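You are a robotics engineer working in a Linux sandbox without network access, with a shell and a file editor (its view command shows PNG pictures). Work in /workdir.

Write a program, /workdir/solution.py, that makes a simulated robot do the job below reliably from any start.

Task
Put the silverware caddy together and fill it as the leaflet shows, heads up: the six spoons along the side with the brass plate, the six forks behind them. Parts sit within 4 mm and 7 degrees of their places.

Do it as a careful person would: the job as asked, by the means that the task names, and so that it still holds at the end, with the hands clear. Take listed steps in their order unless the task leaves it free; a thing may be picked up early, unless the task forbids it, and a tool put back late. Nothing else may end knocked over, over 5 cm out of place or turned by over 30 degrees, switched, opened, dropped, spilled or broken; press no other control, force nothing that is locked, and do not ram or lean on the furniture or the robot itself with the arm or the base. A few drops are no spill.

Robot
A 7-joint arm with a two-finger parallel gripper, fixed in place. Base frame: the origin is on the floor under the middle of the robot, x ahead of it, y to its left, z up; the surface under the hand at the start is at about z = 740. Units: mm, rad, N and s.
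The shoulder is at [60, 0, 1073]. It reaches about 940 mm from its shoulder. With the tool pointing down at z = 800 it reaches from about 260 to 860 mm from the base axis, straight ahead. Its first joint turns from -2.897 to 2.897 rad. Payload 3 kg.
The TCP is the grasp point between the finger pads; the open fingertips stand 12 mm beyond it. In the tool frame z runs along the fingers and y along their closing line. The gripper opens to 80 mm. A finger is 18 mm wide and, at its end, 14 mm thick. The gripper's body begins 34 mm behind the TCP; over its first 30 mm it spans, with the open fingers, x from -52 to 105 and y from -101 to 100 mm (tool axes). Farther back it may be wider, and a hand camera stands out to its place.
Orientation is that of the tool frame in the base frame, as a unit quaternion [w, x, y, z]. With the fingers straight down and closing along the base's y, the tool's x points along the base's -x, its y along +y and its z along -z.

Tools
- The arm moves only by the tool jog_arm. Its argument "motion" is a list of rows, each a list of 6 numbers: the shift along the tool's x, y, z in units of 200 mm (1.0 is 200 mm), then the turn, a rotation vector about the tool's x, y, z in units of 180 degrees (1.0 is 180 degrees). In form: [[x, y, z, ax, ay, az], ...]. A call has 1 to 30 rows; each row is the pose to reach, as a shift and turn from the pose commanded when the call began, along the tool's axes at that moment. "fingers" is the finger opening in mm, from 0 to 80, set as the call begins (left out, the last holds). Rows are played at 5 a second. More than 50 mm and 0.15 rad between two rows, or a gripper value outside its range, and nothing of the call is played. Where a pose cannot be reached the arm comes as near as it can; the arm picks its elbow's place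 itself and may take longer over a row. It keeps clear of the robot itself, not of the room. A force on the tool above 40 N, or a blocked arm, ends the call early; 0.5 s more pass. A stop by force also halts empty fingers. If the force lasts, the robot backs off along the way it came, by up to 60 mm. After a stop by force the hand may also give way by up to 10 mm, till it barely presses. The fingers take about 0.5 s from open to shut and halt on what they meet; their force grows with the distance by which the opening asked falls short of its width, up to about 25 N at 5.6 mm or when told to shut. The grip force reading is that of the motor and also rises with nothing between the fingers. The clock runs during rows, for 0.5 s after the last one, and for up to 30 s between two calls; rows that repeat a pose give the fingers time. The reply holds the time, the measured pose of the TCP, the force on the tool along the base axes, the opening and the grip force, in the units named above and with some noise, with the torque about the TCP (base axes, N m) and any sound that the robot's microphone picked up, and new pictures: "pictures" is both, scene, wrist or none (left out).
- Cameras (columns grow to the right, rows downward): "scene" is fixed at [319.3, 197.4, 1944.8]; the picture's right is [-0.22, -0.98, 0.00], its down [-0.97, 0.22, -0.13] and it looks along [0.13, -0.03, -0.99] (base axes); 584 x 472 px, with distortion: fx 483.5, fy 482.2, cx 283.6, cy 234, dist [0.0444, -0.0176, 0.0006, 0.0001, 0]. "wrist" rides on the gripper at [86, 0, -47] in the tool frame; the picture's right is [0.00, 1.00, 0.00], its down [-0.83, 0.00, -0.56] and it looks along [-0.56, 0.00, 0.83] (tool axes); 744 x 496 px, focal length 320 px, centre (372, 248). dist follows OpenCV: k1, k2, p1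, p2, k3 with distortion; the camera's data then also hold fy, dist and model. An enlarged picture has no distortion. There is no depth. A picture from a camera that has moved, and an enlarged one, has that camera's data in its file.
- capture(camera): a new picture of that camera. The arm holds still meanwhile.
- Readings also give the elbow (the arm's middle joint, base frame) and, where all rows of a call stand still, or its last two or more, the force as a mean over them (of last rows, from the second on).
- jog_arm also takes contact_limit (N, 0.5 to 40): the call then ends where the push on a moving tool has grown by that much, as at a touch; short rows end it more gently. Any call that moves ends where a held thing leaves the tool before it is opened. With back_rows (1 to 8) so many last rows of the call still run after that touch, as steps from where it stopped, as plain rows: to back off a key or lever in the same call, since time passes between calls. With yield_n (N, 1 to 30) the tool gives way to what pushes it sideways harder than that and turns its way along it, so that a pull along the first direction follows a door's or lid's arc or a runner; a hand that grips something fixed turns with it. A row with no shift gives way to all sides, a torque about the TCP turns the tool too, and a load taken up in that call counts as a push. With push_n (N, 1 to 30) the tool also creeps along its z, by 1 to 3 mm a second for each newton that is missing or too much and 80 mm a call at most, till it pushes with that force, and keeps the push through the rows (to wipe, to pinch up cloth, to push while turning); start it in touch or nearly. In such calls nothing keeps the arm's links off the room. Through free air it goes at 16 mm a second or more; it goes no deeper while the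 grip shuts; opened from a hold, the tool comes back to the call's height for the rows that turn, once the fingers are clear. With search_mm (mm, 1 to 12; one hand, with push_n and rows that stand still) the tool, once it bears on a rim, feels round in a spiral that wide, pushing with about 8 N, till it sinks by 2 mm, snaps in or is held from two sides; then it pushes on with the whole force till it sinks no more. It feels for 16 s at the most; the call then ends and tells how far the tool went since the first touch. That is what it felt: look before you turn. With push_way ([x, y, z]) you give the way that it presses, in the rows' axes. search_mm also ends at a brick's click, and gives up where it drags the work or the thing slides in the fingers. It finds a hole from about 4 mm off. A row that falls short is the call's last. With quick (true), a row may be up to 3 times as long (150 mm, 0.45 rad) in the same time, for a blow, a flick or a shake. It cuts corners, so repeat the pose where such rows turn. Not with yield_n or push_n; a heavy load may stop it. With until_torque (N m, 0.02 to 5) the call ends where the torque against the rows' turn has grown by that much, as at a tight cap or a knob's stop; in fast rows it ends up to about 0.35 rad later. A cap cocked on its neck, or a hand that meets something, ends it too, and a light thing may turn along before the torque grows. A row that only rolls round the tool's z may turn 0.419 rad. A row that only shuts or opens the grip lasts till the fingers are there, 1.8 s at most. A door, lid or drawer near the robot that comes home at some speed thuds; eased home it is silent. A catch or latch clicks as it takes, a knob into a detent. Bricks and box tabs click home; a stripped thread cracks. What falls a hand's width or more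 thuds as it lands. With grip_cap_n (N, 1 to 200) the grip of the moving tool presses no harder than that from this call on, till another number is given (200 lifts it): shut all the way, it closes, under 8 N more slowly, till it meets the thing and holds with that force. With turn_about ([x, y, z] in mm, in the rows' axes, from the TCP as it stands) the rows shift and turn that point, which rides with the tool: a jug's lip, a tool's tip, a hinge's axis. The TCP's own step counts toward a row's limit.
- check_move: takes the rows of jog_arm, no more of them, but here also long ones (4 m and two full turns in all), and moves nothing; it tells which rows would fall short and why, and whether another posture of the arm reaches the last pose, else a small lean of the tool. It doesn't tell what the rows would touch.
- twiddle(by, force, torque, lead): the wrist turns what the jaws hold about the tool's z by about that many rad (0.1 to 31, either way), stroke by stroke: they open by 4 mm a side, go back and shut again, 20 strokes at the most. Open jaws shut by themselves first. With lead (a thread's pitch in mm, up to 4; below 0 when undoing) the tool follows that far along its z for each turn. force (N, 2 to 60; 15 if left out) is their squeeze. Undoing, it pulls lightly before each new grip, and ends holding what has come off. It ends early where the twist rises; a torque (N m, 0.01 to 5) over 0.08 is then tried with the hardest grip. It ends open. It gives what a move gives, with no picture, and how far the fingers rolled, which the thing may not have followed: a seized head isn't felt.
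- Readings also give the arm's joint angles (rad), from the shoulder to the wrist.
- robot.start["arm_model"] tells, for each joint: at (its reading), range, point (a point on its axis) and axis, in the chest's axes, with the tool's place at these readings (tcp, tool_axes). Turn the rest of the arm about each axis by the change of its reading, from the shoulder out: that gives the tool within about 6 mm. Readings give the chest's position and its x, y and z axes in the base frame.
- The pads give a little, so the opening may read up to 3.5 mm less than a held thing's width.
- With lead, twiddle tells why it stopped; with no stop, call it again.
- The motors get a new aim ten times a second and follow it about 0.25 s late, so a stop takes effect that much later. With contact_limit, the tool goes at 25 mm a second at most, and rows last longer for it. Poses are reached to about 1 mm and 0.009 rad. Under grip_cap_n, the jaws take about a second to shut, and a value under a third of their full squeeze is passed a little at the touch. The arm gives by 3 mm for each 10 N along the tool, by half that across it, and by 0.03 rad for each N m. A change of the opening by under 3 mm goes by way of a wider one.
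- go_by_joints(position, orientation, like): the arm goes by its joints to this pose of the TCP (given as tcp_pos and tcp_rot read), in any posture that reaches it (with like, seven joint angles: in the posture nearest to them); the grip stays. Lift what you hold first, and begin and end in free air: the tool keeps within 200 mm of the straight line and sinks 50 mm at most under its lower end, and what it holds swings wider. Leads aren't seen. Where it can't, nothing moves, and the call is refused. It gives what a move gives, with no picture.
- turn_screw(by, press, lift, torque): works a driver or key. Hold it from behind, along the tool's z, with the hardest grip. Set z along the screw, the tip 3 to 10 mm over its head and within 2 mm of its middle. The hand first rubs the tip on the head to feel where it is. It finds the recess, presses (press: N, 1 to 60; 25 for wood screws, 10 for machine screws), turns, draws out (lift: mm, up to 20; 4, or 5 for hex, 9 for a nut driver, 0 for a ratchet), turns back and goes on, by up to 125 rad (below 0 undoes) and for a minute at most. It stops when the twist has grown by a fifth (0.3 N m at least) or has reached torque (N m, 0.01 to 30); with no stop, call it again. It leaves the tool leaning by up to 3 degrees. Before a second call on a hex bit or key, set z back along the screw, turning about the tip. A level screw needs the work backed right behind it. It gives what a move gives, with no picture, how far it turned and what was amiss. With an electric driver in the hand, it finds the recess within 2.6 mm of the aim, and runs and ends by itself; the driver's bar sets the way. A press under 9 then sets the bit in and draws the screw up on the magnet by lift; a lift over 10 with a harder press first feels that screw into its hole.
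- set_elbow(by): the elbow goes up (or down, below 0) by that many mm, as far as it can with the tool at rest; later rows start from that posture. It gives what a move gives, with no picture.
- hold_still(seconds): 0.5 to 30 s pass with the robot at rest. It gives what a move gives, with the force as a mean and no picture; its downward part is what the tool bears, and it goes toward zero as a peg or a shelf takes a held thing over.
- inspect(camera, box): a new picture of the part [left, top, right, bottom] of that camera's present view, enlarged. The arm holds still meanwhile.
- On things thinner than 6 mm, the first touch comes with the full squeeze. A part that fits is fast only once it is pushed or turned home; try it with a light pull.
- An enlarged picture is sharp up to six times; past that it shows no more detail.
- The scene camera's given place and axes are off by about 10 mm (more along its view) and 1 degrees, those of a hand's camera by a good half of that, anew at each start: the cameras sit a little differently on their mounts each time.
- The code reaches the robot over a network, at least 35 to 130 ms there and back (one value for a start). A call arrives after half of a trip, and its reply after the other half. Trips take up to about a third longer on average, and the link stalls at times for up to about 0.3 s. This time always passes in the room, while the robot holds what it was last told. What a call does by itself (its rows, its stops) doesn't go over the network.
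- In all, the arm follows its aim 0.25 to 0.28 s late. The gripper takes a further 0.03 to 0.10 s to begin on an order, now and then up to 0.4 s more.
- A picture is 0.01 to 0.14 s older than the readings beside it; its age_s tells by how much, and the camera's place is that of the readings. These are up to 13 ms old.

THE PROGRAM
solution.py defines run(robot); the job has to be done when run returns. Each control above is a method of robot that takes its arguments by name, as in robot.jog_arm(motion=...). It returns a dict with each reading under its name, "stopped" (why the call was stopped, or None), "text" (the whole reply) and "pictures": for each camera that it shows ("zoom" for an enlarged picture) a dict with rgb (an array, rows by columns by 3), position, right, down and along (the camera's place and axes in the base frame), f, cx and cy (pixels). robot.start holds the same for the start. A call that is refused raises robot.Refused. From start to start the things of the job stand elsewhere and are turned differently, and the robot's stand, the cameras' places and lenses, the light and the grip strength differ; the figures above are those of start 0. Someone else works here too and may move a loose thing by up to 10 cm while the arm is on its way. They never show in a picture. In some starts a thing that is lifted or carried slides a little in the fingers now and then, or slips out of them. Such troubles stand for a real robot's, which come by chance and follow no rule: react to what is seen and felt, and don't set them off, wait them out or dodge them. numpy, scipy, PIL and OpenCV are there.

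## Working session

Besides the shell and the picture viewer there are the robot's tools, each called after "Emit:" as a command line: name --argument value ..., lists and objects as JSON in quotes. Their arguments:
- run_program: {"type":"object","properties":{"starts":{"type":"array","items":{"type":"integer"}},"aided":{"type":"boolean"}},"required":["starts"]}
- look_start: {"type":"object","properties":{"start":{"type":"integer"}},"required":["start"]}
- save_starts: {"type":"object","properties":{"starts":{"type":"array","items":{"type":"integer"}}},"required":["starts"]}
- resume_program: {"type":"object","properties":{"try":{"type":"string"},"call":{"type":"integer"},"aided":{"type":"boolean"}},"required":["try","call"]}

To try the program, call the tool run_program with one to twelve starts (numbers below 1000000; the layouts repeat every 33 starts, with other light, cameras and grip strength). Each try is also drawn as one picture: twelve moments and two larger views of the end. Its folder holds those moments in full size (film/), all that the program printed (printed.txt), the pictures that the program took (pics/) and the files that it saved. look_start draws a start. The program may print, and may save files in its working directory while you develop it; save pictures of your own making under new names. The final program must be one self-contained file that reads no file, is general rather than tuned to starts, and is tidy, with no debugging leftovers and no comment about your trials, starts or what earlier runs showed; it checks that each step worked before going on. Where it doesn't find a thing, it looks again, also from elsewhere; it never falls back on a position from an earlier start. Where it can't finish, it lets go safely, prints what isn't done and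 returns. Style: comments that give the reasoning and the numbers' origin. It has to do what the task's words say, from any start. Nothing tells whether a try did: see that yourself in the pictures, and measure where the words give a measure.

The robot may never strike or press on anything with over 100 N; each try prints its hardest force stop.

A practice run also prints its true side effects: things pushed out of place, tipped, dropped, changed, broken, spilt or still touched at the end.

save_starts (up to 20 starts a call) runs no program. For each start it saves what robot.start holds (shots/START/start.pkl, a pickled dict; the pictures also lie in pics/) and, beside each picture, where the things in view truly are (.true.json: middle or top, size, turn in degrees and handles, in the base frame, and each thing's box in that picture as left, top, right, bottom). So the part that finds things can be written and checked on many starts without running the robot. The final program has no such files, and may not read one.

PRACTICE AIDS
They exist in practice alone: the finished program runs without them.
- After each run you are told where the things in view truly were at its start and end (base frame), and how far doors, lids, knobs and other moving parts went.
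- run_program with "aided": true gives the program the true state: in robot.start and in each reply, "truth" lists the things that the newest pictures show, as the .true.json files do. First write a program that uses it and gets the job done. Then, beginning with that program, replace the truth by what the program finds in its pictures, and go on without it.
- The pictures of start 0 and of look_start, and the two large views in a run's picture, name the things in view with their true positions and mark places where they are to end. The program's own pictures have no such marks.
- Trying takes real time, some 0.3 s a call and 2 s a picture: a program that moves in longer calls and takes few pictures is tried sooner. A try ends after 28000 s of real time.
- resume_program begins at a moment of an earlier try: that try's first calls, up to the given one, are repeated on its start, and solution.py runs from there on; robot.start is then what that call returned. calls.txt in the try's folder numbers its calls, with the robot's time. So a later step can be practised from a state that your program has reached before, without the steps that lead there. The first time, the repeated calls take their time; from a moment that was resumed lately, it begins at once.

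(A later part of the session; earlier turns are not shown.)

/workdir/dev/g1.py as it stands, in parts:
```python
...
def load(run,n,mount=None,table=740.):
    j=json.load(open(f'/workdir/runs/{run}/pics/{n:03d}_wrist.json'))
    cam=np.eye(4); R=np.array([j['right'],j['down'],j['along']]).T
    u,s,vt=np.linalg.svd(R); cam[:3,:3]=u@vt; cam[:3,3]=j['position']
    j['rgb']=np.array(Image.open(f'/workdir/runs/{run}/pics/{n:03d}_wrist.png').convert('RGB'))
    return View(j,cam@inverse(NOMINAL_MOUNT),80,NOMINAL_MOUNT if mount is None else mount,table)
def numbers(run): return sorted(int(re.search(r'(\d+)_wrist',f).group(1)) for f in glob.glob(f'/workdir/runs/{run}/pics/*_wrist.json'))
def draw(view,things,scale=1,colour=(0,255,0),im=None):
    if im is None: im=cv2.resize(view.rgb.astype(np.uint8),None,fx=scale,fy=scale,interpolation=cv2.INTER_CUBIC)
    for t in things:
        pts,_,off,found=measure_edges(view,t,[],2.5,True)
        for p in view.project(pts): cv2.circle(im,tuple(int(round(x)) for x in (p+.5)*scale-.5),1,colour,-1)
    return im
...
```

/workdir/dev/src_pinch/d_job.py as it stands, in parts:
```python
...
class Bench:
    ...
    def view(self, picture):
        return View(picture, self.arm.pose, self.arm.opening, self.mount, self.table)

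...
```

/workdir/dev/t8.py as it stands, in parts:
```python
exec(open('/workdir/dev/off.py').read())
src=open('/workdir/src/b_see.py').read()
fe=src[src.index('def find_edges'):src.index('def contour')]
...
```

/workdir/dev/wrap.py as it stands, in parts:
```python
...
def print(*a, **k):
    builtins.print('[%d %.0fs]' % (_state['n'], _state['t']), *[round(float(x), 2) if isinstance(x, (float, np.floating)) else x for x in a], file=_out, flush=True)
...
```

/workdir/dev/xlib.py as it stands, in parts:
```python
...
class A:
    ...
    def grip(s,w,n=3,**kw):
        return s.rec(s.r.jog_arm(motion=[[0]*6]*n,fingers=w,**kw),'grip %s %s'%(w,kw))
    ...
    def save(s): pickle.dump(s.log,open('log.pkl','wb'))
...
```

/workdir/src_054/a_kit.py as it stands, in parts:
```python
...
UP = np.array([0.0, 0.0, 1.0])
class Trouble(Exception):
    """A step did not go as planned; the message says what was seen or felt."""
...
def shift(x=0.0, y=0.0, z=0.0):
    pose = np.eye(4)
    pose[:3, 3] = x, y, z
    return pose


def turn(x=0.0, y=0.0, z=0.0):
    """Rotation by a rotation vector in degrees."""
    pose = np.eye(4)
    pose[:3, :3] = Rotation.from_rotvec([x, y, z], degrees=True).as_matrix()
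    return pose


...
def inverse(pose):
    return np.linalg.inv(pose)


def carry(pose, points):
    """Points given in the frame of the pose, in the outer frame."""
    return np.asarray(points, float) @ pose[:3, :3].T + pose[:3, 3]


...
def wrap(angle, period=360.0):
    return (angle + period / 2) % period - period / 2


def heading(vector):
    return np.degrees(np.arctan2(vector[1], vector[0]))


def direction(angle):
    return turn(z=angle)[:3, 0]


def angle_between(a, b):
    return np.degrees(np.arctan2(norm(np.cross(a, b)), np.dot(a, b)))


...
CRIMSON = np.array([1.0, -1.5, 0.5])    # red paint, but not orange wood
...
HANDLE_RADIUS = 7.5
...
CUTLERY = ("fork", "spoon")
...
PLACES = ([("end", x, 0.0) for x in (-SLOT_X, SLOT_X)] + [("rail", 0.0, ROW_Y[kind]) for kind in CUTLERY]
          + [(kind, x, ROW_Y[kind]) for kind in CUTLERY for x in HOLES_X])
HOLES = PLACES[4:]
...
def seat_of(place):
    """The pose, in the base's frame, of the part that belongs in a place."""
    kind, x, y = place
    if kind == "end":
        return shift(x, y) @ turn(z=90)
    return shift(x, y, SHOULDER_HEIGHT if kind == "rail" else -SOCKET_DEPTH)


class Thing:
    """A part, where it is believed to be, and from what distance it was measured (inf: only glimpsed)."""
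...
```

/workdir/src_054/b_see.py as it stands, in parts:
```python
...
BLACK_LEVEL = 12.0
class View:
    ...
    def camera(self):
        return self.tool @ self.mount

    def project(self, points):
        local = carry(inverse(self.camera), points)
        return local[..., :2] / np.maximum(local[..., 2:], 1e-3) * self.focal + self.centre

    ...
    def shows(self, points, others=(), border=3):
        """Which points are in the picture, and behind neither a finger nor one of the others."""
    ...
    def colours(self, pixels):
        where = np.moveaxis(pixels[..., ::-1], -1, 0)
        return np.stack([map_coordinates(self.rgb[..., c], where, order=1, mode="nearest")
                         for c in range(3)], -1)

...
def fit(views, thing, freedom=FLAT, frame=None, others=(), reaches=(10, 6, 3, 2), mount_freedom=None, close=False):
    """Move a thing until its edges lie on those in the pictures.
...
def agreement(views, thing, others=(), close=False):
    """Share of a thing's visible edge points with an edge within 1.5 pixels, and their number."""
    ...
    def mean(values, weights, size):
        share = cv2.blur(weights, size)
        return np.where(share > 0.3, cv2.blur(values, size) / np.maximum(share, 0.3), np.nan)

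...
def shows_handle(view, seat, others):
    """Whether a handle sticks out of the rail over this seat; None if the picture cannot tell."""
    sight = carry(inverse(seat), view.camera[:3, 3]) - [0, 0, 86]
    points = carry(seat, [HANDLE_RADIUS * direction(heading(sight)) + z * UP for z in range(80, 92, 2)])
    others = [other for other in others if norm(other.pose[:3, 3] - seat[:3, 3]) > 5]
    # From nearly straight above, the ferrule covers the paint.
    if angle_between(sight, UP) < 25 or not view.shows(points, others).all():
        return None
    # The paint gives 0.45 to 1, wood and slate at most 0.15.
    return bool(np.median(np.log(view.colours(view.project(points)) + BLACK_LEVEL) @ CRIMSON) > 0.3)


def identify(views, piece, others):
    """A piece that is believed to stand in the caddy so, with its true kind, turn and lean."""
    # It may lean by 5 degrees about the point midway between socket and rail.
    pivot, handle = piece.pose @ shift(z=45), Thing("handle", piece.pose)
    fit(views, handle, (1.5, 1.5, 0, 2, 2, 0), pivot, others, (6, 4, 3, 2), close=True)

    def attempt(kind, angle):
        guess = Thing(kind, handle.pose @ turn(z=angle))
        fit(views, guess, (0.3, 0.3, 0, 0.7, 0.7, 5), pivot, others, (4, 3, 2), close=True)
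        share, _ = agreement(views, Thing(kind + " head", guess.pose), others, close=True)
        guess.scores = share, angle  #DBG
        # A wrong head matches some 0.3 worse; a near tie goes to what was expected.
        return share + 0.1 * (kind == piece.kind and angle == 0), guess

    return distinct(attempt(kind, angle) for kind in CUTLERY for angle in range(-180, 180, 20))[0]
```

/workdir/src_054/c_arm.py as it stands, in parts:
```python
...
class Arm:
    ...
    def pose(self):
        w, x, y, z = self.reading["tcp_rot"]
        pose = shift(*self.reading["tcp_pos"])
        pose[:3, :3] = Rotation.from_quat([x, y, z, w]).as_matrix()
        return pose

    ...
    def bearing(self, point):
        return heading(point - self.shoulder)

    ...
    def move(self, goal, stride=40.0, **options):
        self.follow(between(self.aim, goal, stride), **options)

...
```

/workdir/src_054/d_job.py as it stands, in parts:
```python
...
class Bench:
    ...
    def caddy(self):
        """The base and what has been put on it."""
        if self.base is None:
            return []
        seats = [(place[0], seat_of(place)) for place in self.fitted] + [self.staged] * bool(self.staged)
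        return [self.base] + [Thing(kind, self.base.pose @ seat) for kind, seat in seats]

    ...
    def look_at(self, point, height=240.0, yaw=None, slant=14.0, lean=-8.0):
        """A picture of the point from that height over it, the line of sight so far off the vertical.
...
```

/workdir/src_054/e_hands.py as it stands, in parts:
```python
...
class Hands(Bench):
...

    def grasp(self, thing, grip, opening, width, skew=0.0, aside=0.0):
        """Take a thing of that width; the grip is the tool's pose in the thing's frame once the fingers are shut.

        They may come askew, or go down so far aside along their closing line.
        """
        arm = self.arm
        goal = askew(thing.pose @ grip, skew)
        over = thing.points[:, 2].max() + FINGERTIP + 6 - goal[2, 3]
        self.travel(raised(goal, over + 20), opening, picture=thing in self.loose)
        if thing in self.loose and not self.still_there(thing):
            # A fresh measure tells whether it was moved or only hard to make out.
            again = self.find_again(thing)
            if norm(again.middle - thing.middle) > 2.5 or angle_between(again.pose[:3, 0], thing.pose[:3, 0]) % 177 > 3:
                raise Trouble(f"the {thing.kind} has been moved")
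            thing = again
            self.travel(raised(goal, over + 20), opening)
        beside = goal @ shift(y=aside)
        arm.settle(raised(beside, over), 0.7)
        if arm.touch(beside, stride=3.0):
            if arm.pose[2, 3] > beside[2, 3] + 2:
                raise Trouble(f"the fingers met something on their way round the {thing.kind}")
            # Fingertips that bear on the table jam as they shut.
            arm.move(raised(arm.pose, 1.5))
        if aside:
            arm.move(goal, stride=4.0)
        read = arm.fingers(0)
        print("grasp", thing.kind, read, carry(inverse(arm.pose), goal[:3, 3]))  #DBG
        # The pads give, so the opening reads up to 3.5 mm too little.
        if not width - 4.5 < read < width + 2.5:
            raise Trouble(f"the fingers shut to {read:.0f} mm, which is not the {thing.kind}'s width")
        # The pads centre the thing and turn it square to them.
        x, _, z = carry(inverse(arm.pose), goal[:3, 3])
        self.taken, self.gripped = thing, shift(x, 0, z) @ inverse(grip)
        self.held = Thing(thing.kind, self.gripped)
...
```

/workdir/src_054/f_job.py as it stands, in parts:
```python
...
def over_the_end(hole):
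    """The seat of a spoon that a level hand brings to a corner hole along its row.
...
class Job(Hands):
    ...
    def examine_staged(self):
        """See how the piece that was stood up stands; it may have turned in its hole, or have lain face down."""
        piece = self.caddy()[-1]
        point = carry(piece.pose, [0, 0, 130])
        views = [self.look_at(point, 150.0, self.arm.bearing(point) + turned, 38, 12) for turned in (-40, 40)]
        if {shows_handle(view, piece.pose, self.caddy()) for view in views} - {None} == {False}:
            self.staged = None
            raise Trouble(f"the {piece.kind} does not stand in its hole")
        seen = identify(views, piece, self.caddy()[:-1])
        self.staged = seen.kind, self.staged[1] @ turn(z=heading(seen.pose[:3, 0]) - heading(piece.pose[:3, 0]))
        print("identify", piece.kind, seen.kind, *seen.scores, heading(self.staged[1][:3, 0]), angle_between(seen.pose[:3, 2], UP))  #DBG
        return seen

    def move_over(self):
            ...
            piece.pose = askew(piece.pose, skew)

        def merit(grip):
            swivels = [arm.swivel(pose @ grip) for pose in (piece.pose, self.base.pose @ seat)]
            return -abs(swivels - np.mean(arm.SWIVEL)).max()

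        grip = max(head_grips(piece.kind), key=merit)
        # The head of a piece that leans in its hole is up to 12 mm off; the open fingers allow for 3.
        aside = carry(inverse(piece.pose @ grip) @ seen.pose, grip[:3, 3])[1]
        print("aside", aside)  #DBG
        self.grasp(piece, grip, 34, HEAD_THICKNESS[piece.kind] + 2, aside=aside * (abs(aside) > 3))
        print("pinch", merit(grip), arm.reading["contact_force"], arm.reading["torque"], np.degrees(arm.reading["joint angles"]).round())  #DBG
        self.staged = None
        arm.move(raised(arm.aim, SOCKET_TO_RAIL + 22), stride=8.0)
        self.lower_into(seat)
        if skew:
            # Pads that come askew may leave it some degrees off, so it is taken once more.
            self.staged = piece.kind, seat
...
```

View /workdir/runs/054_start506/film.png

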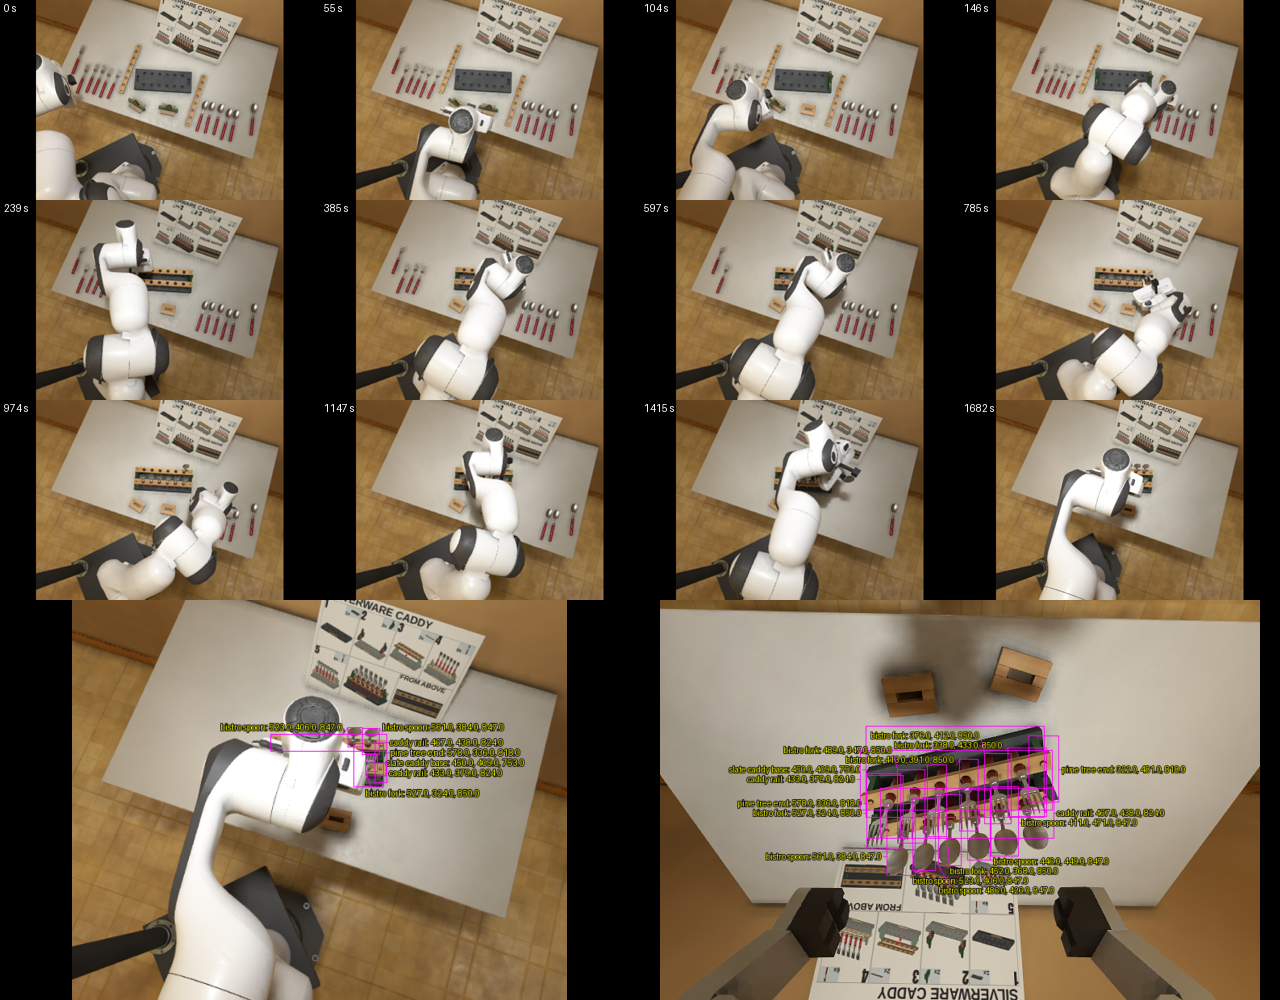

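```bash
cd /workdir && cat > dev/g4.py <<'EOF'
exec(open('/workdir/dev/g1.py').read().split("if __name__")[0])
import pickle,time
from multiprocessing import Pool
E=pickle.load(open('/workdir/dev/exams.pkl','rb'))
def cases():
    for run,bp,mount,out in E:
        flipped=out[0][2][0]=='fork'; N=numbers(run); first=out[0][0]; last=N[-1]
        for a,b,hole in out:
            yield run,bp,mount,a,b,hole,flipped,(a-115)/(last-130)
def setup(c):
    run,bp,mount,a,b,hole,flipped,part=c
    vs=[load(run,n,mount) for n in (a,b)]; base=Thing('base',bp)
    frame=[base]+[Thing(p[0],bp@seat_of(p)) for p in PLACES[:4]]
    kind=hole[0] if flipped else ('fork' if part<.5 else 'spoon')
    filled=[h for h in HOLES if h!=hole and ((kind=='spoon' and h[0]=='fork') or any(shows_handle(v,bp@seat_of(h),frame) for v in vs))]
    others=frame+[Thing(p[0],bp@seat_of(p)) for p in filled]
    seat=over_the_end(hole) if flipped and kind=='spoon' else seat_of(hole)
    return vs,Thing(kind,bp@seat),others
def one(c):
    run,bp,mount,a,b,hole,flipped,part=c
    vs,piece,others=setup(c); t=time.process_time()
    seen=identify(vs,piece,others)
    return '%s %d %s exp %s seen %s score %.2f turn %.0f lean %.1f head %s t %.1f'%(run[-3:],a,hole,piece.kind,seen.kind,seen.scores[0],wrap(heading(seen.pose[:3,0])-heading(bp[:3,0])),angle_between(seen.pose[:3,2],UP),carry(inverse(bp@seat_of(hole))@seen.pose,[0,0,165])[:2],time.process_time()-t)
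if __name__=='__main__':
    with Pool(2) as P:
        for r in P.imap(one,list(cases())): print(r,flush=True)
EOF
OMP_NUM_THREADS=1 timeout 560 python3 dev/g4.py > dev/out/g4_old.txt; cat dev/out/g4_old.txt; ls runs/054_start506/pics | grep -E '^(49|50|51|52|53|54|55)._wrist.png' | tr '\n' ' '
```

```text
495 110 ('spoon', -110.0, -34.0) exp fork seen fork score 0.73 turn -23 lean 1.3 head [0.94 2.28] t 1.7
495 145 ('spoon', -110.0, -34.0) exp fork seen fork score 0.72 turn -23 lean 1.2 head [0.78 2.57] t 1.7
495 176 ('spoon', -110.0, -34.0) exp fork seen fork score 0.72 turn -24 lean 0.9 head [1.08 1.75] t 1.8
495 213 ('spoon', -110.0, -34.0) exp fork seen fork score 0.72 turn -23 lean 1.4 head [1.59 2.16] t 1.8
495 260 ('spoon', -110.0, -34.0) exp fork seen fork score 0.63 turn -15 lean 0.5 head [ 0.85 -0.14] t 1.8
495 309 ('spoon', -110.0, -34.0) exp fork seen fork score 0.73 turn -22 lean 1.1 head [0.68 2.53] t 1.9
495 341 ('spoon', -110.0, -34.0) exp spoon seen spoon score 0.71 turn -23 lean 0.5 head [1.21 0.82] t 1.9
495 377 ('spoon', -110.0, -34.0) exp spoon seen spoon score 0.71 turn -23 lean 0.4 head [0.81 1.47] t 1.9
495 415 ('spoon', -110.0, -34.0) exp spoon seen spoon score 0.78 turn -22 lean 0.5 head [0.55 1.02] t 1.9
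495 453 ('spoon', -110.0, -34.0) exp spoon seen spoon score 0.78 turn -23 lean 0.4 head [0.55 0.99] t 2.0
495 487 ('spoon', -110.0, -34.0) exp spoon seen spoon score 0.73 turn -24 lean 0.5 head [0.65 1.48] t 2.0
495 528 ('spoon', -110.0, -34.0) exp spoon seen spoon score 0.73 turn -33 lean 0.7 head [0.99 0.95] t 2.2
497 152 ('spoon', -110.0, -34.0) exp fork seen fork score 0.68 turn -14 lean 0.4 head [-0.56  1.31] t 1.6
497 188 ('spoon', -110.0, -34.0) exp fork seen fork score 0.76 turn -22 lean 1.0 head [1.26 2.33] t 1.6
497 226 ('spoon', -110.0, -34.0) exp fork seen fork score 0.71 turn -15 lean 0.5 head [0.41 1.54] t 1.7
497 260 ('spoon', -110.0, -34.0) exp fork seen fork score 0.65 turn -15 lean 0.4 head [1.21 1.26] t 1.7
497 343 ('spoon', -110.0, -34.0) exp spoon seen spoon score 0.70 turn -21 lean 0.6 head [0.89 1.68] t 1.9
497 380 ('spoon', -110.0, -34.0) exp spoon seen spoon score 0.76 turn -21 lean 0.5 head [0.05 1.61] t 1.9
497 417 ('spoon', -110.0, -34.0) exp spoon seen spoon score 0.76 turn -20 lean 0.6 head [0.77 1.41] t 1.9
497 452 ('spoon', -110.0, -34.0) exp spoon seen spoon score 0.72 turn -21 lean 0.6 head [0.78 1.83] t 2.0
497 538 ('spoon', -110.0, -34.0) exp spoon seen spoon score 0.73 turn -35 lean 0.9 head [1.36 2.26] t 2.1
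500 145 ('spoon', -110.0, -34.0) exp fork seen fork score 0.67 turn -15 lean 0.5 head [0.78 1.57] t 1.6
500 225 ('spoon', -110.0, -34.0) exp fork seen fork score 0.64 turn -15 lean 0.6 head [1.08 0.78] t 1.7
500 264 ('spoon', -110.0, -34.0) exp fork seen fork score 0.68 turn -12 lean 0.6 head [-0.55  0.87] t 1.7
500 300 ('spoon', -110.0, -34.0) exp fork seen fork score 0.64 turn -10 lean 0.7 head [0.24 1.71] t 1.8
500 337 ('spoon', -110.0, -34.0) exp spoon seen spoon score 0.77 turn -21 lean 0.5 head [1.15 1.49] t 1.9
500 371 ('spoon', -110.0, -34.0) exp spoon seen spoon score 0.74 turn -21 lean 0.5 head [1.26 1.73] t 2.0
500 405 ('spoon', -110.0, -34.0) exp spoon seen spoon score 0.65 turn -17 lean 0.6 head [0.69 1.62] t 2.0
500 436 ('spoon', -110.0, -34.0) exp spoon seen spoon score 0.75 turn -21 lean 0.6 head [0.82 1.93] t 2.0
500 474 ('spoon', -110.0, -34.0) exp spoon seen spoon score 0.77 turn -21 lean 0.6 head [1.31 1.74] t 2.2
500 510 ('spoon', -110.0, -34.0) exp spoon seen spoon score 0.66 turn -13 lean 2.5 head [1.26 5.03] t 2.4
502 152 ('spoon', -110.0, -34.0) exp fork seen fork score 0.72 turn -28 lean 0.6 head [1.06 1.83] t 1.7
502 191 ('spoon', -110.0, -34.0) exp fork seen fork score 0.73 turn -26 lean 0.7 head [-0.07  0.4 ] t 1.7
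502 230 ('spoon', -110.0, -34.0) exp fork seen fork score 0.73 turn -25 lean 0.7 head [1.   1.68] t 1.7
502 271 ('spoon', -110.0, -34.0) exp fork seen fork score 0.70 turn -28 lean 0.6 head [0.9  1.76] t 1.9
502 323 ('spoon', -110.0, -34.0) exp fork seen fork score 0.64 turn -16 lean 0.4 head [0.4  1.24] t 2.1
502 355 ('spoon', -110.0, -34.0) exp spoon seen spoon score 0.74 turn -21 lean 0.4 head [0.2 1.4] t 1.9
502 391 ('spoon', -110.0, -34.0) exp spoon seen spoon score 0.64 turn -19 lean 0.7 head [0.33 0.71] t 2.0
502 426 ('spoon', -110.0, -34.0) exp spoon seen spoon score 0.59 turn -19 lean 0.7 head [1.37 1.2 ] t 2.0
502 461 ('spoon', -110.0, -34.0) exp spoon seen spoon score 0.68 turn -20 lean 0.6 head [1.23 1.36] t 2.0
502 498 ('spoon', -110.0, -34.0) exp spoon seen spoon score 0.70 turn -21 lean 0.5 head [1.12 1.37] t 2.2
502 543 ('spoon', -110.0, -34.0) exp spoon seen spoon score 0.66 turn -29 lean 0.6 head [1.13 1.71] t 2.2
504 123 ('spoon', -110.0, -34.0) exp fork seen fork score 0.69 turn -23 lean 0.9 head [1.52 1.25] t 1.6
504 164 ('spoon', -110.0, -34.0) exp fork seen fork score 0.67 turn -24 lean 1.3 head [1.89 2.12] t 1.6
504 238 ('spoon', -110.0, -34.0) exp fork seen fork score 0.75 turn -24 lean 1.0 head [1.25 2.37] t 1.8
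504 273 ('spoon', -110.0, -34.0) exp fork seen fork score 0.62 turn -15 lean 0.7 head [ 1.48 -0.53] t 1.8
504 323 ('spoon', -110.0, -34.0) exp fork seen fork score 0.64 turn -23 lean 1.2 head [0.29 2.13] t 2.0
504 361 ('spoon', -110.0, -34.0) exp spoon seen spoon score 0.65 turn -19 lean 0.5 head [-0.37  1.2 ] t 2.0
504 409 ('spoon', -110.0, -34.0) exp spoon seen spoon score 0.64 turn -19 lean 0.6 head [0.96 0.51] t 2.0
504 449 ('spoon', -110.0, -34.0) exp spoon seen spoon score 0.75 turn -21 lean 0.7 head [0.85 1.95] t 2.2
504 487 ('spoon', -110.0, -34.0) exp spoon seen spoon score 0.71 turn -20 lean 0.8 head [1.22 1.7 ] t 2.1
504 527 ('spoon', -110.0, -34.0) exp spoon seen spoon score 0.68 turn -18 lean 0.4 head [-0.25  0.81] t 2.5
504 566 ('spoon', -110.0, -34.0) exp spoon seen spoon score 0.64 turn -37 lean 0.4 head [-0.57  0.21] t 2.3
506 130 ('fork', -110.0, 34.0) exp fork seen fork score 0.73 turn -160 lean 1.1 head [ 0.32 -1.8 ] t 1.6
506 176 ('fork', -110.0, 34.0) exp fork seen fork score 0.73 turn -160 lean 0.9 head [ 0.38 -1.59] t 1.8
506 214 ('fork', -110.0, 34.0) exp fork seen fork score 0.74 turn -159 lean 1.1 head [-0.12 -2.11] t 1.8
506 259 ('fork', -110.0, 34.0) exp fork seen fork score 0.73 turn -159 lean 1.2 head [ 0.46 -2.41] t 1.8
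506 300 ('fork', -110.0, 34.0) exp fork seen fork score 0.69 turn -159 lean 1.2 head [ 1.53 -2.02] t 2.0
506 338 ('fork', -110.0, 34.0) exp fork seen fork score 0.81 turn -154 lean 1.3 head [ 1.64 -2.05] t 2.0
506 374 ('spoon', 110.0, -34.0) exp spoon seen spoon score 0.71 turn 91 lean 0.9 head [-0.23 -1.92] t 2.1
506 409 ('spoon', 110.0, -34.0) exp spoon seen spoon score 0.55 turn 87 lean 2.3 head [ 5.8  -0.71] t 2.2
506 446 ('spoon', 110.0, -34.0) exp spoon seen spoon score 0.64 turn 89 lean 0.9 head [ 0.22 -1.63] t 2.6
506 487 ('spoon', 110.0, -34.0) exp spoon seen spoon score 0.73 turn 89 lean 0.9 head [-0.32 -2.31] t 2.4
506 512 ('spoon', 22.0, -34.0) exp spoon seen spoon score 0.60 turn 0 lean 0.6 head [-0.13 -0.99] t 2.3
506 535 ('spoon', 22.0, -34.0) exp spoon seen spoon score 0.56 turn -0 lean 0.5 head [2.   1.24] t 2.1
506 571 ('spoon', 110.0, -34.0) exp spoon seen spoon score 0.75 turn 90 lean 0.8 head [-0.04 -1.97] t 2.2
506 624 ('spoon', 110.0, -34.0) exp spoon seen spoon score 0.62 turn 91 lean 0.7 head [ 0.6  -0.95] t 2.5
506 640 ('spoon', 110.0, -34.0) exp spoon seen spoon score 0.53 turn 1 lean 0.8 head [0.85 0.96] t 2.4
508 119 ('fork', 110.0, 34.0) exp fork seen fork score 0.70 turn 157 lean 0.7 head [-0.56 -0.3 ] t 1.7
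508 162 ('fork', 110.0, 34.0) exp fork seen fork score 0.72 turn 155 lean 0.9 head [-0.4  -0.74] t 1.7
508 200 ('fork', 110.0, 34.0) exp fork seen fork score 0.75 turn 153 lean 1.1 head [-1.49 -1.87] t 1.7
508 237 ('fork', 110.0, 34.0) exp fork seen fork score 0.78 turn 154 lean 0.9 head [-0.69 -0.58] t 1.8
508 272 ('fork', 110.0, 34.0) exp fork seen fork score 0.78 turn 153 lean 1.2 head [-1.82 -2.21] t 1.9
508 305 ('fork', 110.0, 34.0) exp fork seen fork score 0.77 turn 153 lean 1.0 head [-0.34 -1.92] t 2.0
508 337 ('spoon', -110.0, -34.0) exp spoon seen spoon score 0.64 turn -86 lean 4.1 head [-7.26  5.84] t 2.1
508 373 ('spoon', -110.0, -34.0) exp spoon seen spoon score 0.75 turn -90 lean 1.1 head [ 0.48 -2.45] t 2.1
508 407 ('spoon', -110.0, -34.0) exp spoon seen spoon score 0.78 turn -90 lean 1.3 head [-1.05 -2.38] t 2.1
508 477 ('spoon', -110.0, -34.0) exp spoon seen spoon score 0.77 turn -90 lean 1.2 head [-1.24 -2.07] t 2.2
508 533 ('spoon', -110.0, -34.0) exp spoon seen spoon score 0.79 turn -90 lean 1.0 head [-1.26 -1.3 ] t 2.6
508 549 ('spoon', -110.0, -34.0) exp spoon seen spoon score 0.61 turn -1 lean 1.0 head [ 0.59 -1.92] t 2.5
511 200 ('spoon', 110.0, -34.0) exp fork seen fork score 0.69 turn 4 lean 0.8 head [0.51 1.13] t 1.6
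511 242 ('spoon', 110.0, -34.0) exp fork seen fork score 0.71 turn 6 lean 1.5 head [-0.54  3.02] t 1.8
511 277 ('spoon', 110.0, -34.0) exp fork seen fork score 0.74 turn 7 lean 1.0 head [-0.17  1.42] t 2.1
511 316 ('spoon', 110.0, -34.0) exp fork seen fork score 0.68 turn 6 lean 1.6 head [-1.41  3.38] t 1.8
511 357 ('spoon', 110.0, -34.0) exp fork seen fork score 0.66 turn 7 lean 1.0 head [-0.13  2.79] t 1.9
511 404 ('spoon', 110.0, -34.0) exp spoon seen fork score 0.69 turn 11 lean 0.9 head [-0.8   2.29] t 2.0
511 442 ('spoon', 110.0, -34.0) exp spoon seen spoon score 0.65 turn 6 lean 1.0 head [-0.91  2.03] t 2.0
511 479 ('spoon', 110.0, -34.0) exp spoon seen spoon score 0.68 turn 6 lean 0.4 head [0.14 0.47] t 2.5
511 518 ('spoon', 110.0, -34.0) exp spoon seen spoon score 0.75 turn 7 lean 0.4 head [-0.69 -0.56] t 2.1
511 558 ('spoon', 110.0, -34.0) exp spoon seen spoon score 0.73 turn 7 lean 0.5 head [0.81 1.98] t 2.3
511 602 ('spoon', 110.0, -34.0) exp spoon seen spoon score 0.69 turn 6 lean 0.7 head [-0.65  1.97] t 2.2
511 650 ('spoon', 110.0, -34.0) exp spoon seen spoon score 0.72 turn 30 lean 1.0 head [-1.51  1.94] t 2.4
515 131 ('fork', -110.0, 34.0) exp fork seen fork score 0.73 turn -177 lean 1.5 head [-0.87 -3.02] t 1.7
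515 170 ('fork', -110.0, 34.0) exp fork seen fork score 0.77 turn -173 lean 1.1 head [-0.9  -2.26] t 1.7
515 212 ('fork', -110.0, 34.0) exp fork seen fork score 0.77 turn -178 lean 1.3 head [ 0.42 -2.59] t 1.7
515 252 ('fork', -110.0, 34.0) exp fork seen fork score 0.76 turn -173 lean 1.1 head [-0.01 -2.39] t 1.8
515 292 ('fork', -110.0, 34.0) exp fork seen fork score 0.78 turn -178 lean 1.2 head [-0.6 -2.6] t 1.9
515 332 ('fork', -110.0, 34.0) exp fork seen fork score 0.77 turn -161 lean 1.2 head [ 0.11 -2.12] t 2.4
515 369 ('spoon', 110.0, -34.0) exp spoon seen spoon score 0.72 turn 91 lean 3.9 head [7.59 6.24] t 2.2
515 414 ('spoon', 110.0, -34.0) exp spoon seen spoon score 0.74 turn 88 lean 0.5 head [ 0.66 -0.85] t 2.1
515 453 ('spoon', 110.0, -34.0) exp spoon seen spoon score 0.66 turn 89 lean 1.2 head [1.41 2.  ] t 2.2
515 490 ('spoon', 110.0, -34.0) exp spoon seen spoon score 0.71 turn 88 lean 0.7 head [ 1. -1.] t 2.3
515 528 ('spoon', 110.0, -34.0) exp spoon seen spoon score 0.69 turn 76 lean 0.5 head [-0.59  0.76] t 2.1
515 581 ('spoon', 110.0, -34.0) exp spoon seen spoon score 0.61 turn 89 lean 2.8 head [4.59 5.38] t 2.3
515 599 ('spoon', 110.0, -34.0) exp spoon seen spoon score 0.62 turn -4 lean 0.6 head [0.25 0.84] t 2.2
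518 135 ('fork', 110.0, 34.0) exp fork seen fork score 0.69 turn 151 lean 1.2 head [-1.5  -2.19] t 1.6
518 168 ('fork', 110.0, 34.0) exp fork seen fork score 0.67 turn 154 lean 1.1 head [-1.47 -2.53] t 1.6
518 199 ('fork', 110.0, 34.0) exp fork seen fork score 0.72 turn 150 lean 0.9 head [-1.03 -2.2 ] t 1.7
518 269 ('fork', 110.0, 34.0) exp fork seen fork score 0.65 turn 159 lean 0.6 head [-1.36 -1.77] t 1.8
518 305 ('fork', 110.0, 34.0) exp fork seen fork score 0.73 turn 159 lean 0.8 head [-0.72 -2.22] t 1.8
518 337 ('spoon', -110.0, -34.0) exp spoon seen spoon score 0.72 turn -86 lean 1.2 head [-0.06 -2.8 ] t 1.9
518 374 ('spoon', -110.0, -34.0) exp spoon seen spoon score 0.67 turn -86 lean 1.5 head [-1.19 -2.62] t 2.1
518 406 ('spoon', -110.0, -34.0) exp spoon seen spoon score 0.28 turn -119 lean 1.0 head [ 1.4  -0.62] t 2.0
518 451 ('spoon', -110.0, -34.0) exp spoon seen spoon score 0.19 turn -74 lean 0.7 head [1.78 1.28] t 2.3
518 474 ('spoon', -110.0, -34.0) exp spoon seen spoon score 0.25 turn -118 lean 1.0 head [ 2.02 -0.1 ] t 2.1
518 510 ('spoon', -110.0, -34.0) exp spoon seen spoon score 0.25 turn -127 lean 1.4 head [1.77 4.11] t 2.2
518 523 ('spoon', -110.0, -34.0) exp spoon seen spoon score 0.26 turn -127 lean 1.5 head [1.59 4.26] t 2.2
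518 534 ('spoon', -110.0, -34.0) exp spoon seen spoon score 0.25 turn -127 lean 1.5 head [1.41 4.49] t 2.4
518 547 ('spoon', -110.0, -34.0) exp spoon seen spoon score 0.25 turn -156 lean 1.7 head [2.77 4.08] t 2.3
518 558 ('spoon', -110.0, -34.0) exp spoon seen spoon score 0.25 turn -124 lean 0.9 head [1.38 2.48] t 2.5
518 569 ('spoon', -110.0, -34.0) exp spoon seen spoon score 0.29 turn -129 lean 2.0 head [1.12 5.7 ] t 2.4
518 581 ('spoon', -110.0, -34.0) exp spoon seen spoon score 0.25 turn -124 lean 0.8 head [1.35 2.77] t 2.2
518 592 ('spoon', -110.0, -34.0) exp spoon seen spoon score 0.27 turn -127 lean 1.5 head [1.13 4.51] t 2.2
527 150 ('fork', 110.0, 34.0) exp fork seen fork score 0.67 turn 157 lean 1.1 head [-0.49 -1.85] t 1.6
527 226 ('fork', 110.0, 34.0) exp fork seen fork score 0.68 turn 147 lean 0.8 head [-0.81 -1.97] t 1.7
527 262 ('fork', 110.0, 34.0) exp fork seen fork score 0.66 turn 149 lean 0.9 head [-0.07 -2.05] t 1.7
527 297 ('fork', 110.0, 34.0) exp fork seen fork score 0.66 turn 149 lean 0.9 head [-0.41 -2.2 ] t 1.8
527 332 ('fork', 110.0, 34.0) exp fork seen fork score 0.67 turn 163 lean 0.4 head [-1.14 -0.82] t 1.8
527 376 ('spoon', -110.0, -34.0) exp spoon seen spoon score 0.65 turn -86 lean 1.3 head [-1.16 -2.61] t 1.9
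527 448 ('spoon', -110.0, -34.0) exp spoon seen spoon score 0.60 turn -85 lean 2.8 head [-1.04  6.57] t 2.0
527 485 ('spoon', -110.0, -34.0) exp spoon seen spoon score 0.66 turn -86 lean 1.2 head [-0.95 -2.8 ] t 2.0
527 520 ('spoon', -110.0, -34.0) exp spoon seen spoon score 0.64 turn -86 lean 1.3 head [-1.   -2.23] t 2.0
527 566 ('spoon', -110.0, -34.0) exp spoon seen spoon score 0.67 turn -85 lean 3.4 head [-7.24 -2.16] t 2.1
527 584 ('spoon', -110.0, -34.0) exp spoon seen spoon score 0.49 turn -0 lean 0.8 head [ 0.71 -1.93] t 2.1
495_wrist.png 501_wrist.png 507_wrist.png 509_wrist.png 510_wrist.png 511_wrist.png 512_wrist.png 513_wrist.png 519_wrist.png 525_wrist.png 531_wrist.png 532_wrist.png 533_wrist.png 534_wrist.png 535_wrist.png 536_wrist.png 544_wrist.png 551_wrist.png 552_wrist.png 553_wrist.png 555_wrist.png 
```

```bash
cd /workdir && python3 - <<'EOF'
p='src/b_see.py'; s=open(p).read()
i=s.index('def identify(views, piece, others):')
s=s[:i]+'''def identify(views, piece, others):
    """A piece that is believed to stand in the caddy so, with its true kind, turn and lean; and whether that is sure."""
    # It may lean by 5 degrees about the point midway between socket and rail.
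    pivot = piece.pose @ shift(z=45)

    def attempt(handle, kind, angle):
        guess = Thing(kind, handle.pose @ turn(z=angle))
        fit(views, guess, (0.3, 0.3, 0, 0.7, 0.7, 5), pivot, others, (4, 3, 2), close=True)
        share, _ = agreement(views, Thing(kind + " head", guess.pose), others, close=True)
        guess.scores = share, angle  #DBG
        # A near tie goes to what was expected.
        return share + 0.1 * (kind == piece.kind and angle == 0), guess

    tries = []
    # The hole's rim can pass for the outline of a leaning handle, so the search may have to start from a lean.
    for lean in [np.zeros(3)] + [3.5 * direction(way) for way in range(0, 360, 60)]:
        handle = Thing("handle", pivot @ turn(*lean) @ shift(z=-45))
        fit(views, handle, (1.5, 1.5, 0, 2, 2, 0), pivot, others, (3, 2) if lean.any() else (6, 4, 3, 2), close=True)
        tries += [attempt(handle, kind, angle) for kind in CUTLERY for angle in range(-180, 180, 20)]
        score, seen = max(tries, key=lambda pair: pair[0])
        # The true head scores 0.5 to 0.9, a wrong one some 0.3.
        if score > 0.5:
            break
    return seen, score > 0.5
'''
open(p,'w').write(s)
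p='dev/g4.py'; s=open(p).read()
s=s.replace("seen=identify(vs,piece,others)","seen,sure=identify(vs,piece,others)").replace("list(cases())","[c for c in cases() if len(sys.argv)<2 or (c[0][-3:]==sys.argv[1] and c[3]>int(sys.argv[2]))]")
open(p,'w').write(s)
EOF
OMP_NUM_THREADS=1 python3 dev/g4.py 518 400
cat > dev/g5.py <<'EOF'
exec(open('/workdir/dev/g1.py').read().split("if __name__")[0])
import pickle
E={e[0]:e for e in pickle.load(open('/workdir/dev/exams.pkl','rb'))}
run,bp,mount,_=E['054_start506']; ims=[]
for n in (509,532,551):
    v=load(run,n,mount); seat=bp@seat_of(('spoon',22.,-34.))
    sight = carry(inverse(seat), v.camera[:3, 3]) - [0, 0, 86]
    points = carry(seat, [HANDLE_RADIUS * direction(heading(sight)) + z * UP for z in range(80, 92, 2)])
    print(n,angle_between(sight,UP),np.log(v.colours(v.project(points)) + BLACK_LEVEL) @ CRIMSON)
    im=draw(v,[],4); P=(v.project(points)+.5)*4
    for p in P: cv2.circle(im,tuple(int(x) for x in p),2,(0,255,0),-1)
    c=P.mean(0).astype(int); ims.append(im[max(c[1]-250,0):max(c[1]-250,0)+500,c[0]-250:c[0]+250])
Image.fromarray(np.hstack(ims)).save('dev/m.png')
EOF
python3 dev/g5.py
```

```text
518 406 ('spoon', -110.0, -34.0) exp spoon seen spoon score 0.65 turn -86 lean 4.6 head [-9.65  5.23] t 17.1
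518 451 ('spoon', -110.0, -34.0) exp spoon seen spoon score 0.66 turn -86 lean 4.6 head [-9.36  5.62] t 18.4
518 474 ('spoon', -110.0, -34.0) exp spoon seen spoon score 0.67 turn -86 lean 4.9 head [-8.84  6.4 ] t 16.3
518 510 ('spoon', -110.0, -34.0) exp spoon seen spoon score 0.67 turn -86 lean 5.5 head [-9.2   7.46] t 17.8
518 523 ('spoon', -110.0, -34.0) exp spoon seen spoon score 0.68 turn -86 lean 5.4 head [-9.33  7.34] t 17.3
518 534 ('spoon', -110.0, -34.0) exp spoon seen spoon score 0.68 turn -86 lean 5.3 head [-9.3   7.34] t 17.7
518 547 ('spoon', -110.0, -34.0) exp spoon seen spoon score 0.69 turn -86 lean 5.6 head [-9.41  7.73] t 16.3
518 558 ('spoon', -110.0, -34.0) exp spoon seen spoon score 0.66 turn -86 lean 5.3 head [-9.33  7.75] t 16.3
518 569 ('spoon', -110.0, -34.0) exp spoon seen spoon score 0.66 turn -86 lean 5.8 head [-9.55  8.16] t 16.3
518 581 ('spoon', -110.0, -34.0) exp spoon seen spoon score 0.71 turn -86 lean 5.6 head [-9.84  7.87] t 16.4
518 592 ('spoon', -110.0, -34.0) exp spoon seen spoon score 0.66 turn -86 lean 6.0 head [-9.88  8.03] t 14.8
509 36.65478891701789 [0.76 0.74 0.77 0.8  0.82 0.9 ]
532 36.86616825132307 [0.73 0.73 0.77 0.86 0.89 0.87]
551 34.86900311344648 [0.09 0.11 0.11 0.11 0.1  0.09]
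```

View /workdir/dev/m.png

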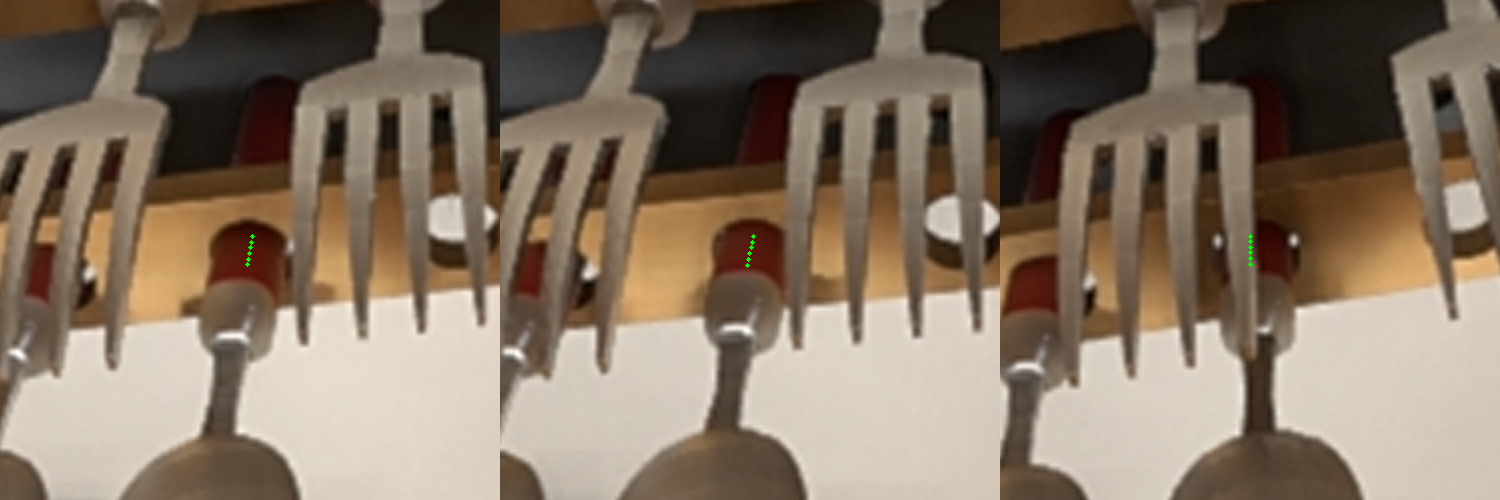

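```bash
cd /workdir && cat > dev/g6.py <<'EOF'
exec(open('/workdir/dev/g4.py').read().split("if __name__=='__main__'")[0])
def basin(c):
    vs,piece,others=setup(c); pivot=piece.pose@shift(z=45); out=[]
    for mag,re in ((3.5,(3,2)),(3.5,(6,4,3,2)),(4.5,(4,3,2))):
        row=[]
        for way in range(0,360,30):
            handle = Thing("handle", pivot @ turn(*mag*direction(way)) @ shift(z=-45))
            fit(vs, handle, (1.5, 1.5, 0, 2, 2, 0), pivot, others, re, close=True)
            best=0
            for angle in (-20,0,20):
                g=Thing('spoon',handle.pose@turn(z=angle)); fit(vs, g, (0.3, 0.3, 0, 0.7, 0.7, 5), pivot, others, (4, 3, 2), close=True)
                best=max(best,agreement(vs,Thing('spoon head',g.pose),others,close=True)[0])
            row.append(best)
        out.append(' '.join('%2.0f'%(100*x) for x in row))
    return '%s %d | '%(c[0][-3:],c[3])+' | '.join(out)
pick={('518',406),('518',451),('518',474),('518',510),('518',592),('508',337),('515',369),('527',448),('527',566),('506',409)}
with Pool(2) as P:
    for r in P.imap(basin,[c for c in cases() if (c[0][-3:],c[3]) in pick]): print(r,flush=True)
EOF
OMP_NUM_THREADS=1 python3 dev/g6.py
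```

```text
506 409 | 61 61 62 37 28 27 19 16 16 62 62 63 | 60 59 63 60 59 27 55 60 61 61 65 59 | 62 62 62 32 30 22 19 14 18 46 61 59
508 337 | 19 20 17 19 16 11 18 18 57 72 71 73 | 70 65 16 19 14 16 18 66 70 72 72 71 | 69 17 20 21 16 16 16 17 63 72 71 72
515 369 | 64 71 70 70 22 25 18 29 25 17 19 19 | 73 72 70 70 67 35 30 21 16 15 58 65 | 73 72 71 70 70 27 19 14 15 15 22 21
518 406 | 30 29 25 18 18 17 16 17 24 65 67 65 | 66 18 19 16 14 15 15 32 66 65 66 67 | 66 17 25 18 15 17 13 22 33 68 67 66
518 451 | 24 19 18 16 16 14 16 17 18 66 72 71 | 72 19 19 21 16 18 18 19 66 72 72 71 | 18 21 25 13 15 18 18 21 34 72 71 72
518 474 | 18 18 19 21 13 17 17 13 31 67 70 70 | 68 28 19 18 19 15 14 54 68 70 70 69 | 19 19 19 18 14 18 15 16 68 68 71 69
518 510 | 24 22 27 20 15 17 12 14 17 68 67 66 | 69 27 15 15 15 15 12 13 69 68 66 67 | 16 16 28 21 12 13 12 12 51 67 66 67
518 592 | 21 19 25 21 14 13 14 16 18 53 68 64 | 69 16 19 15 20 13 14 18 68 64 68 68 | 18 19 21 19 14 14 13 16 65 65 66 66
527 448 | 32 15 27 28 25 29 62 62 61 60 60 29 | 60 60 60 60 60 62 60 60 61 61 59 60 | 34 16 25 26 29 28 61 62 60 60 60 59
527 566 | 67 67 67 23 17 14 30 31 29 27 67 67 | 67 67 67 67 67 67 32 29 30 67 67 67 | 67 67 67 20 19 15 31 21 29 28 67 67
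```

```bash
cd /workdir && python3 - <<'EOF'
def sub(p,a,b):
    s=open(p).read(); assert s.count(a)==1,(p,a,s.count(a)); open(p,'w').write(s.replace(a,b))
p='src/b_see.py'
sub(p,'''    """A piece that is believed to stand in the caddy so, with its true kind, turn and lean; and whether that is sure."""''',
'''    """A piece that is believed to stand in the caddy so, with its true kind, turn and lean; None if unclear."""''')
sub(p,"(3, 2) if lean.any() else (6, 4, 3, 2), close=True)","(6, 4, 3, 2), close=True)")
sub(p,'''        if score > 0.5:
            break
    return seen, score > 0.5
''','''        if score > 0.5:
            return seen
    return None
''')
sub(p,'''    return bool(np.median(np.log(view.colours(view.project(points)) + BLACK_LEVEL) @ CRIMSON) > 0.3)
''','''    if np.median(np.log(view.colours(view.project(points)) + BLACK_LEVEL) @ CRIMSON) > 0.3:
        return True
    # A head that leans into the line of sight could hide it too, so a no takes 7 mm of clear view to each side.
    across = 7 * seat[:3, :3] @ direction(heading(sight) + 90)
    return False if view.shows(np.vstack([points - across, points + across]), others).all() else None
''')
p='src/f_job.py'
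sub(p,'''        views = [self.look_at(point, 150.0, self.arm.bearing(point) + turned, 38, 12) for turned in (-40, 40)]
        if {shows_handle(view, piece.pose, self.caddy()) for view in views} - {None} == {False}:
            self.staged = None
            raise Trouble(f"the {piece.kind} does not stand in its hole")
        seen = identify(views, piece, self.caddy()[:-1])
''','''        for sides in ((-40, 40), (20, -60), (-20, 60)):
            views = [self.look_at(point, 150.0, self.arm.bearing(point) + turned, 38, 12) for turned in sides]
            if {shows_handle(view, piece.pose, self.caddy()) for view in views} - {None} == {False}:
                self.staged = None
                raise Trouble(f"the {piece.kind} does not stand in its hole")
            if seen := identify(views, piece, self.caddy()[:-1]):
                break
        else:
            # It is taken to stand as it was let go; the fingers will feel it if it does not.
            print("unclear", piece.kind)  #DBG
            return piece
''')
sub(p,'''        aside = carry(inverse(piece.pose @ grip) @ seen.pose, grip[:3, 3])[1]
''','''        aside = carry(inverse(piece.pose @ grip) @ seen.pose, grip[:3, 3])[:2]
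''')
p='src/e_hands.py'
sub(p,"skew=0.0, aside=0.0):","skew=0.0, aside=(0.0, 0.0)):")
sub(p,'''        They may come askew, or go down so far aside along their closing line.
''','''        They may come askew, or go down so far aside along the tool's x and y.
        Along y, their closing line, they come back before they shut.
''')
sub(p,"beside = goal @ shift(y=aside)","beside = goal @ shift(*aside)")
sub(p,'''        if aside:
            arm.move(goal, stride=4.0)
''','''        if aside[1]:
            arm.move(goal @ shift(aside[0]), stride=4.0)
''')
EOF
cat > dev/g7.py <<'EOF'
# empty holes must still be called empty from the examining and stock-taking views
exec(open('/workdir/dev/g4.py').read().split("if __name__=='__main__'")[0])
import collections
for run,bp,mount,out in E:
    C=collections.Counter()
    for a,b,hole in out:
        vs=[load(run,n,mount) for n in (a,b)]
        full=[Thing('base',bp)]+[Thing(p[0],bp@seat_of(p)) for p in PLACES]
        yes=tuple(shows_handle(v,bp@seat_of(hole),full) for v in vs)
        for v in vs: v.rgb[:]=100
        C[yes,tuple(shows_handle(v,bp@seat_of(hole),full) for v in vs)]+=1
    print(run,dict(C))
EOF
python3 dev/g7.py
```

```text
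054_start495 {((True, True), (False, False)): 12}
054_start497 {((True, True), (False, False)): 9}
054_start500 {((True, True), (False, False)): 10}
054_start502 {((True, True), (False, False)): 11}
054_start504 {((True, True), (False, False)): 11}
054_start506 {((True, True), (False, False)): 15}
054_start508 {((True, True), (False, False)): 12}
054_start511 {((True, True), (False, False)): 12}
054_start515 {((True, True), (False, False)): 13}
054_start518 {((True, True), (False, False)): 9, ((True, False), (False, False)): 9}
054_start527 {((True, True), (False, False)): 11}
```

```bash
cd /workdir && cat > dev/g8.py <<'EOF'
exec(open('/workdir/dev/g4.py').read().split("if __name__=='__main__'")[0])
run,bp,mount,out=[e for e in E if e[0].endswith('518')][0]; ims=[]
for n in (375,452,511,593):
    v=load(run,n,mount); seat=bp@seat_of(('spoon',-110.,-34.))
    sight = carry(inverse(seat), v.camera[:3, 3]) - [0, 0, 86]
    points = carry(seat, [[HANDLE_RADIUS * direction(heading(sight)+a) + z * UP for z in range(78, 94, 2)] for a in (-30,0,30)])
    print(n,angle_between(sight,UP),'\n',np.log(v.colours(v.project(points)) + BLACK_LEVEL) @ CRIMSON)
    im=draw(v,[],8); P=(v.project(points).reshape(-1,2)+.5)*8
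    for p in P: cv2.circle(im,tuple(int(x) for x in p),2,(0,255,0),-1)
    c=P.mean(0).astype(int); ims.append(im[max(c[1]-190,0):max(c[1]-190,0)+380,c[0]-190:c[0]+190])
Image.fromarray(np.hstack(ims)).save('dev/m.png')
EOF
python3 dev/g8.py
```

```text
375 31.104997408319516 
 [[0.79 0.82 0.76 0.74 0.73 0.71 0.76 0.74]
 [0.82 0.9  0.85 0.87 0.85 0.84 0.82 0.79]
 [0.51 0.5  0.51 0.52 0.49 0.51 0.53 0.48]]
452 31.31893377707277 
 [[0.63 0.67 0.67 0.65 0.52 0.27 0.14 0.1 ]
 [0.64 0.67 0.69 0.44 0.17 0.04 0.04 0.04]
 [0.39 0.4  0.28 0.16 0.07 0.05 0.04 0.05]]
511 31.117002133425338 
 [[0.63 0.65 0.65 0.4  0.19 0.11 0.08 0.07]
 [0.62 0.66 0.57 0.25 0.08 0.04 0.03 0.02]
 [0.35 0.37 0.28 0.15 0.06 0.04 0.05 0.03]]
593 31.026982536864367 
 [[0.63 0.69 0.7  0.52 0.26 0.13 0.08 0.07]
 [0.62 0.65 0.54 0.23 0.08 0.04 0.02 0.03]
 [0.35 0.35 0.21 0.1  0.05 0.06 0.06 0.05]]
```

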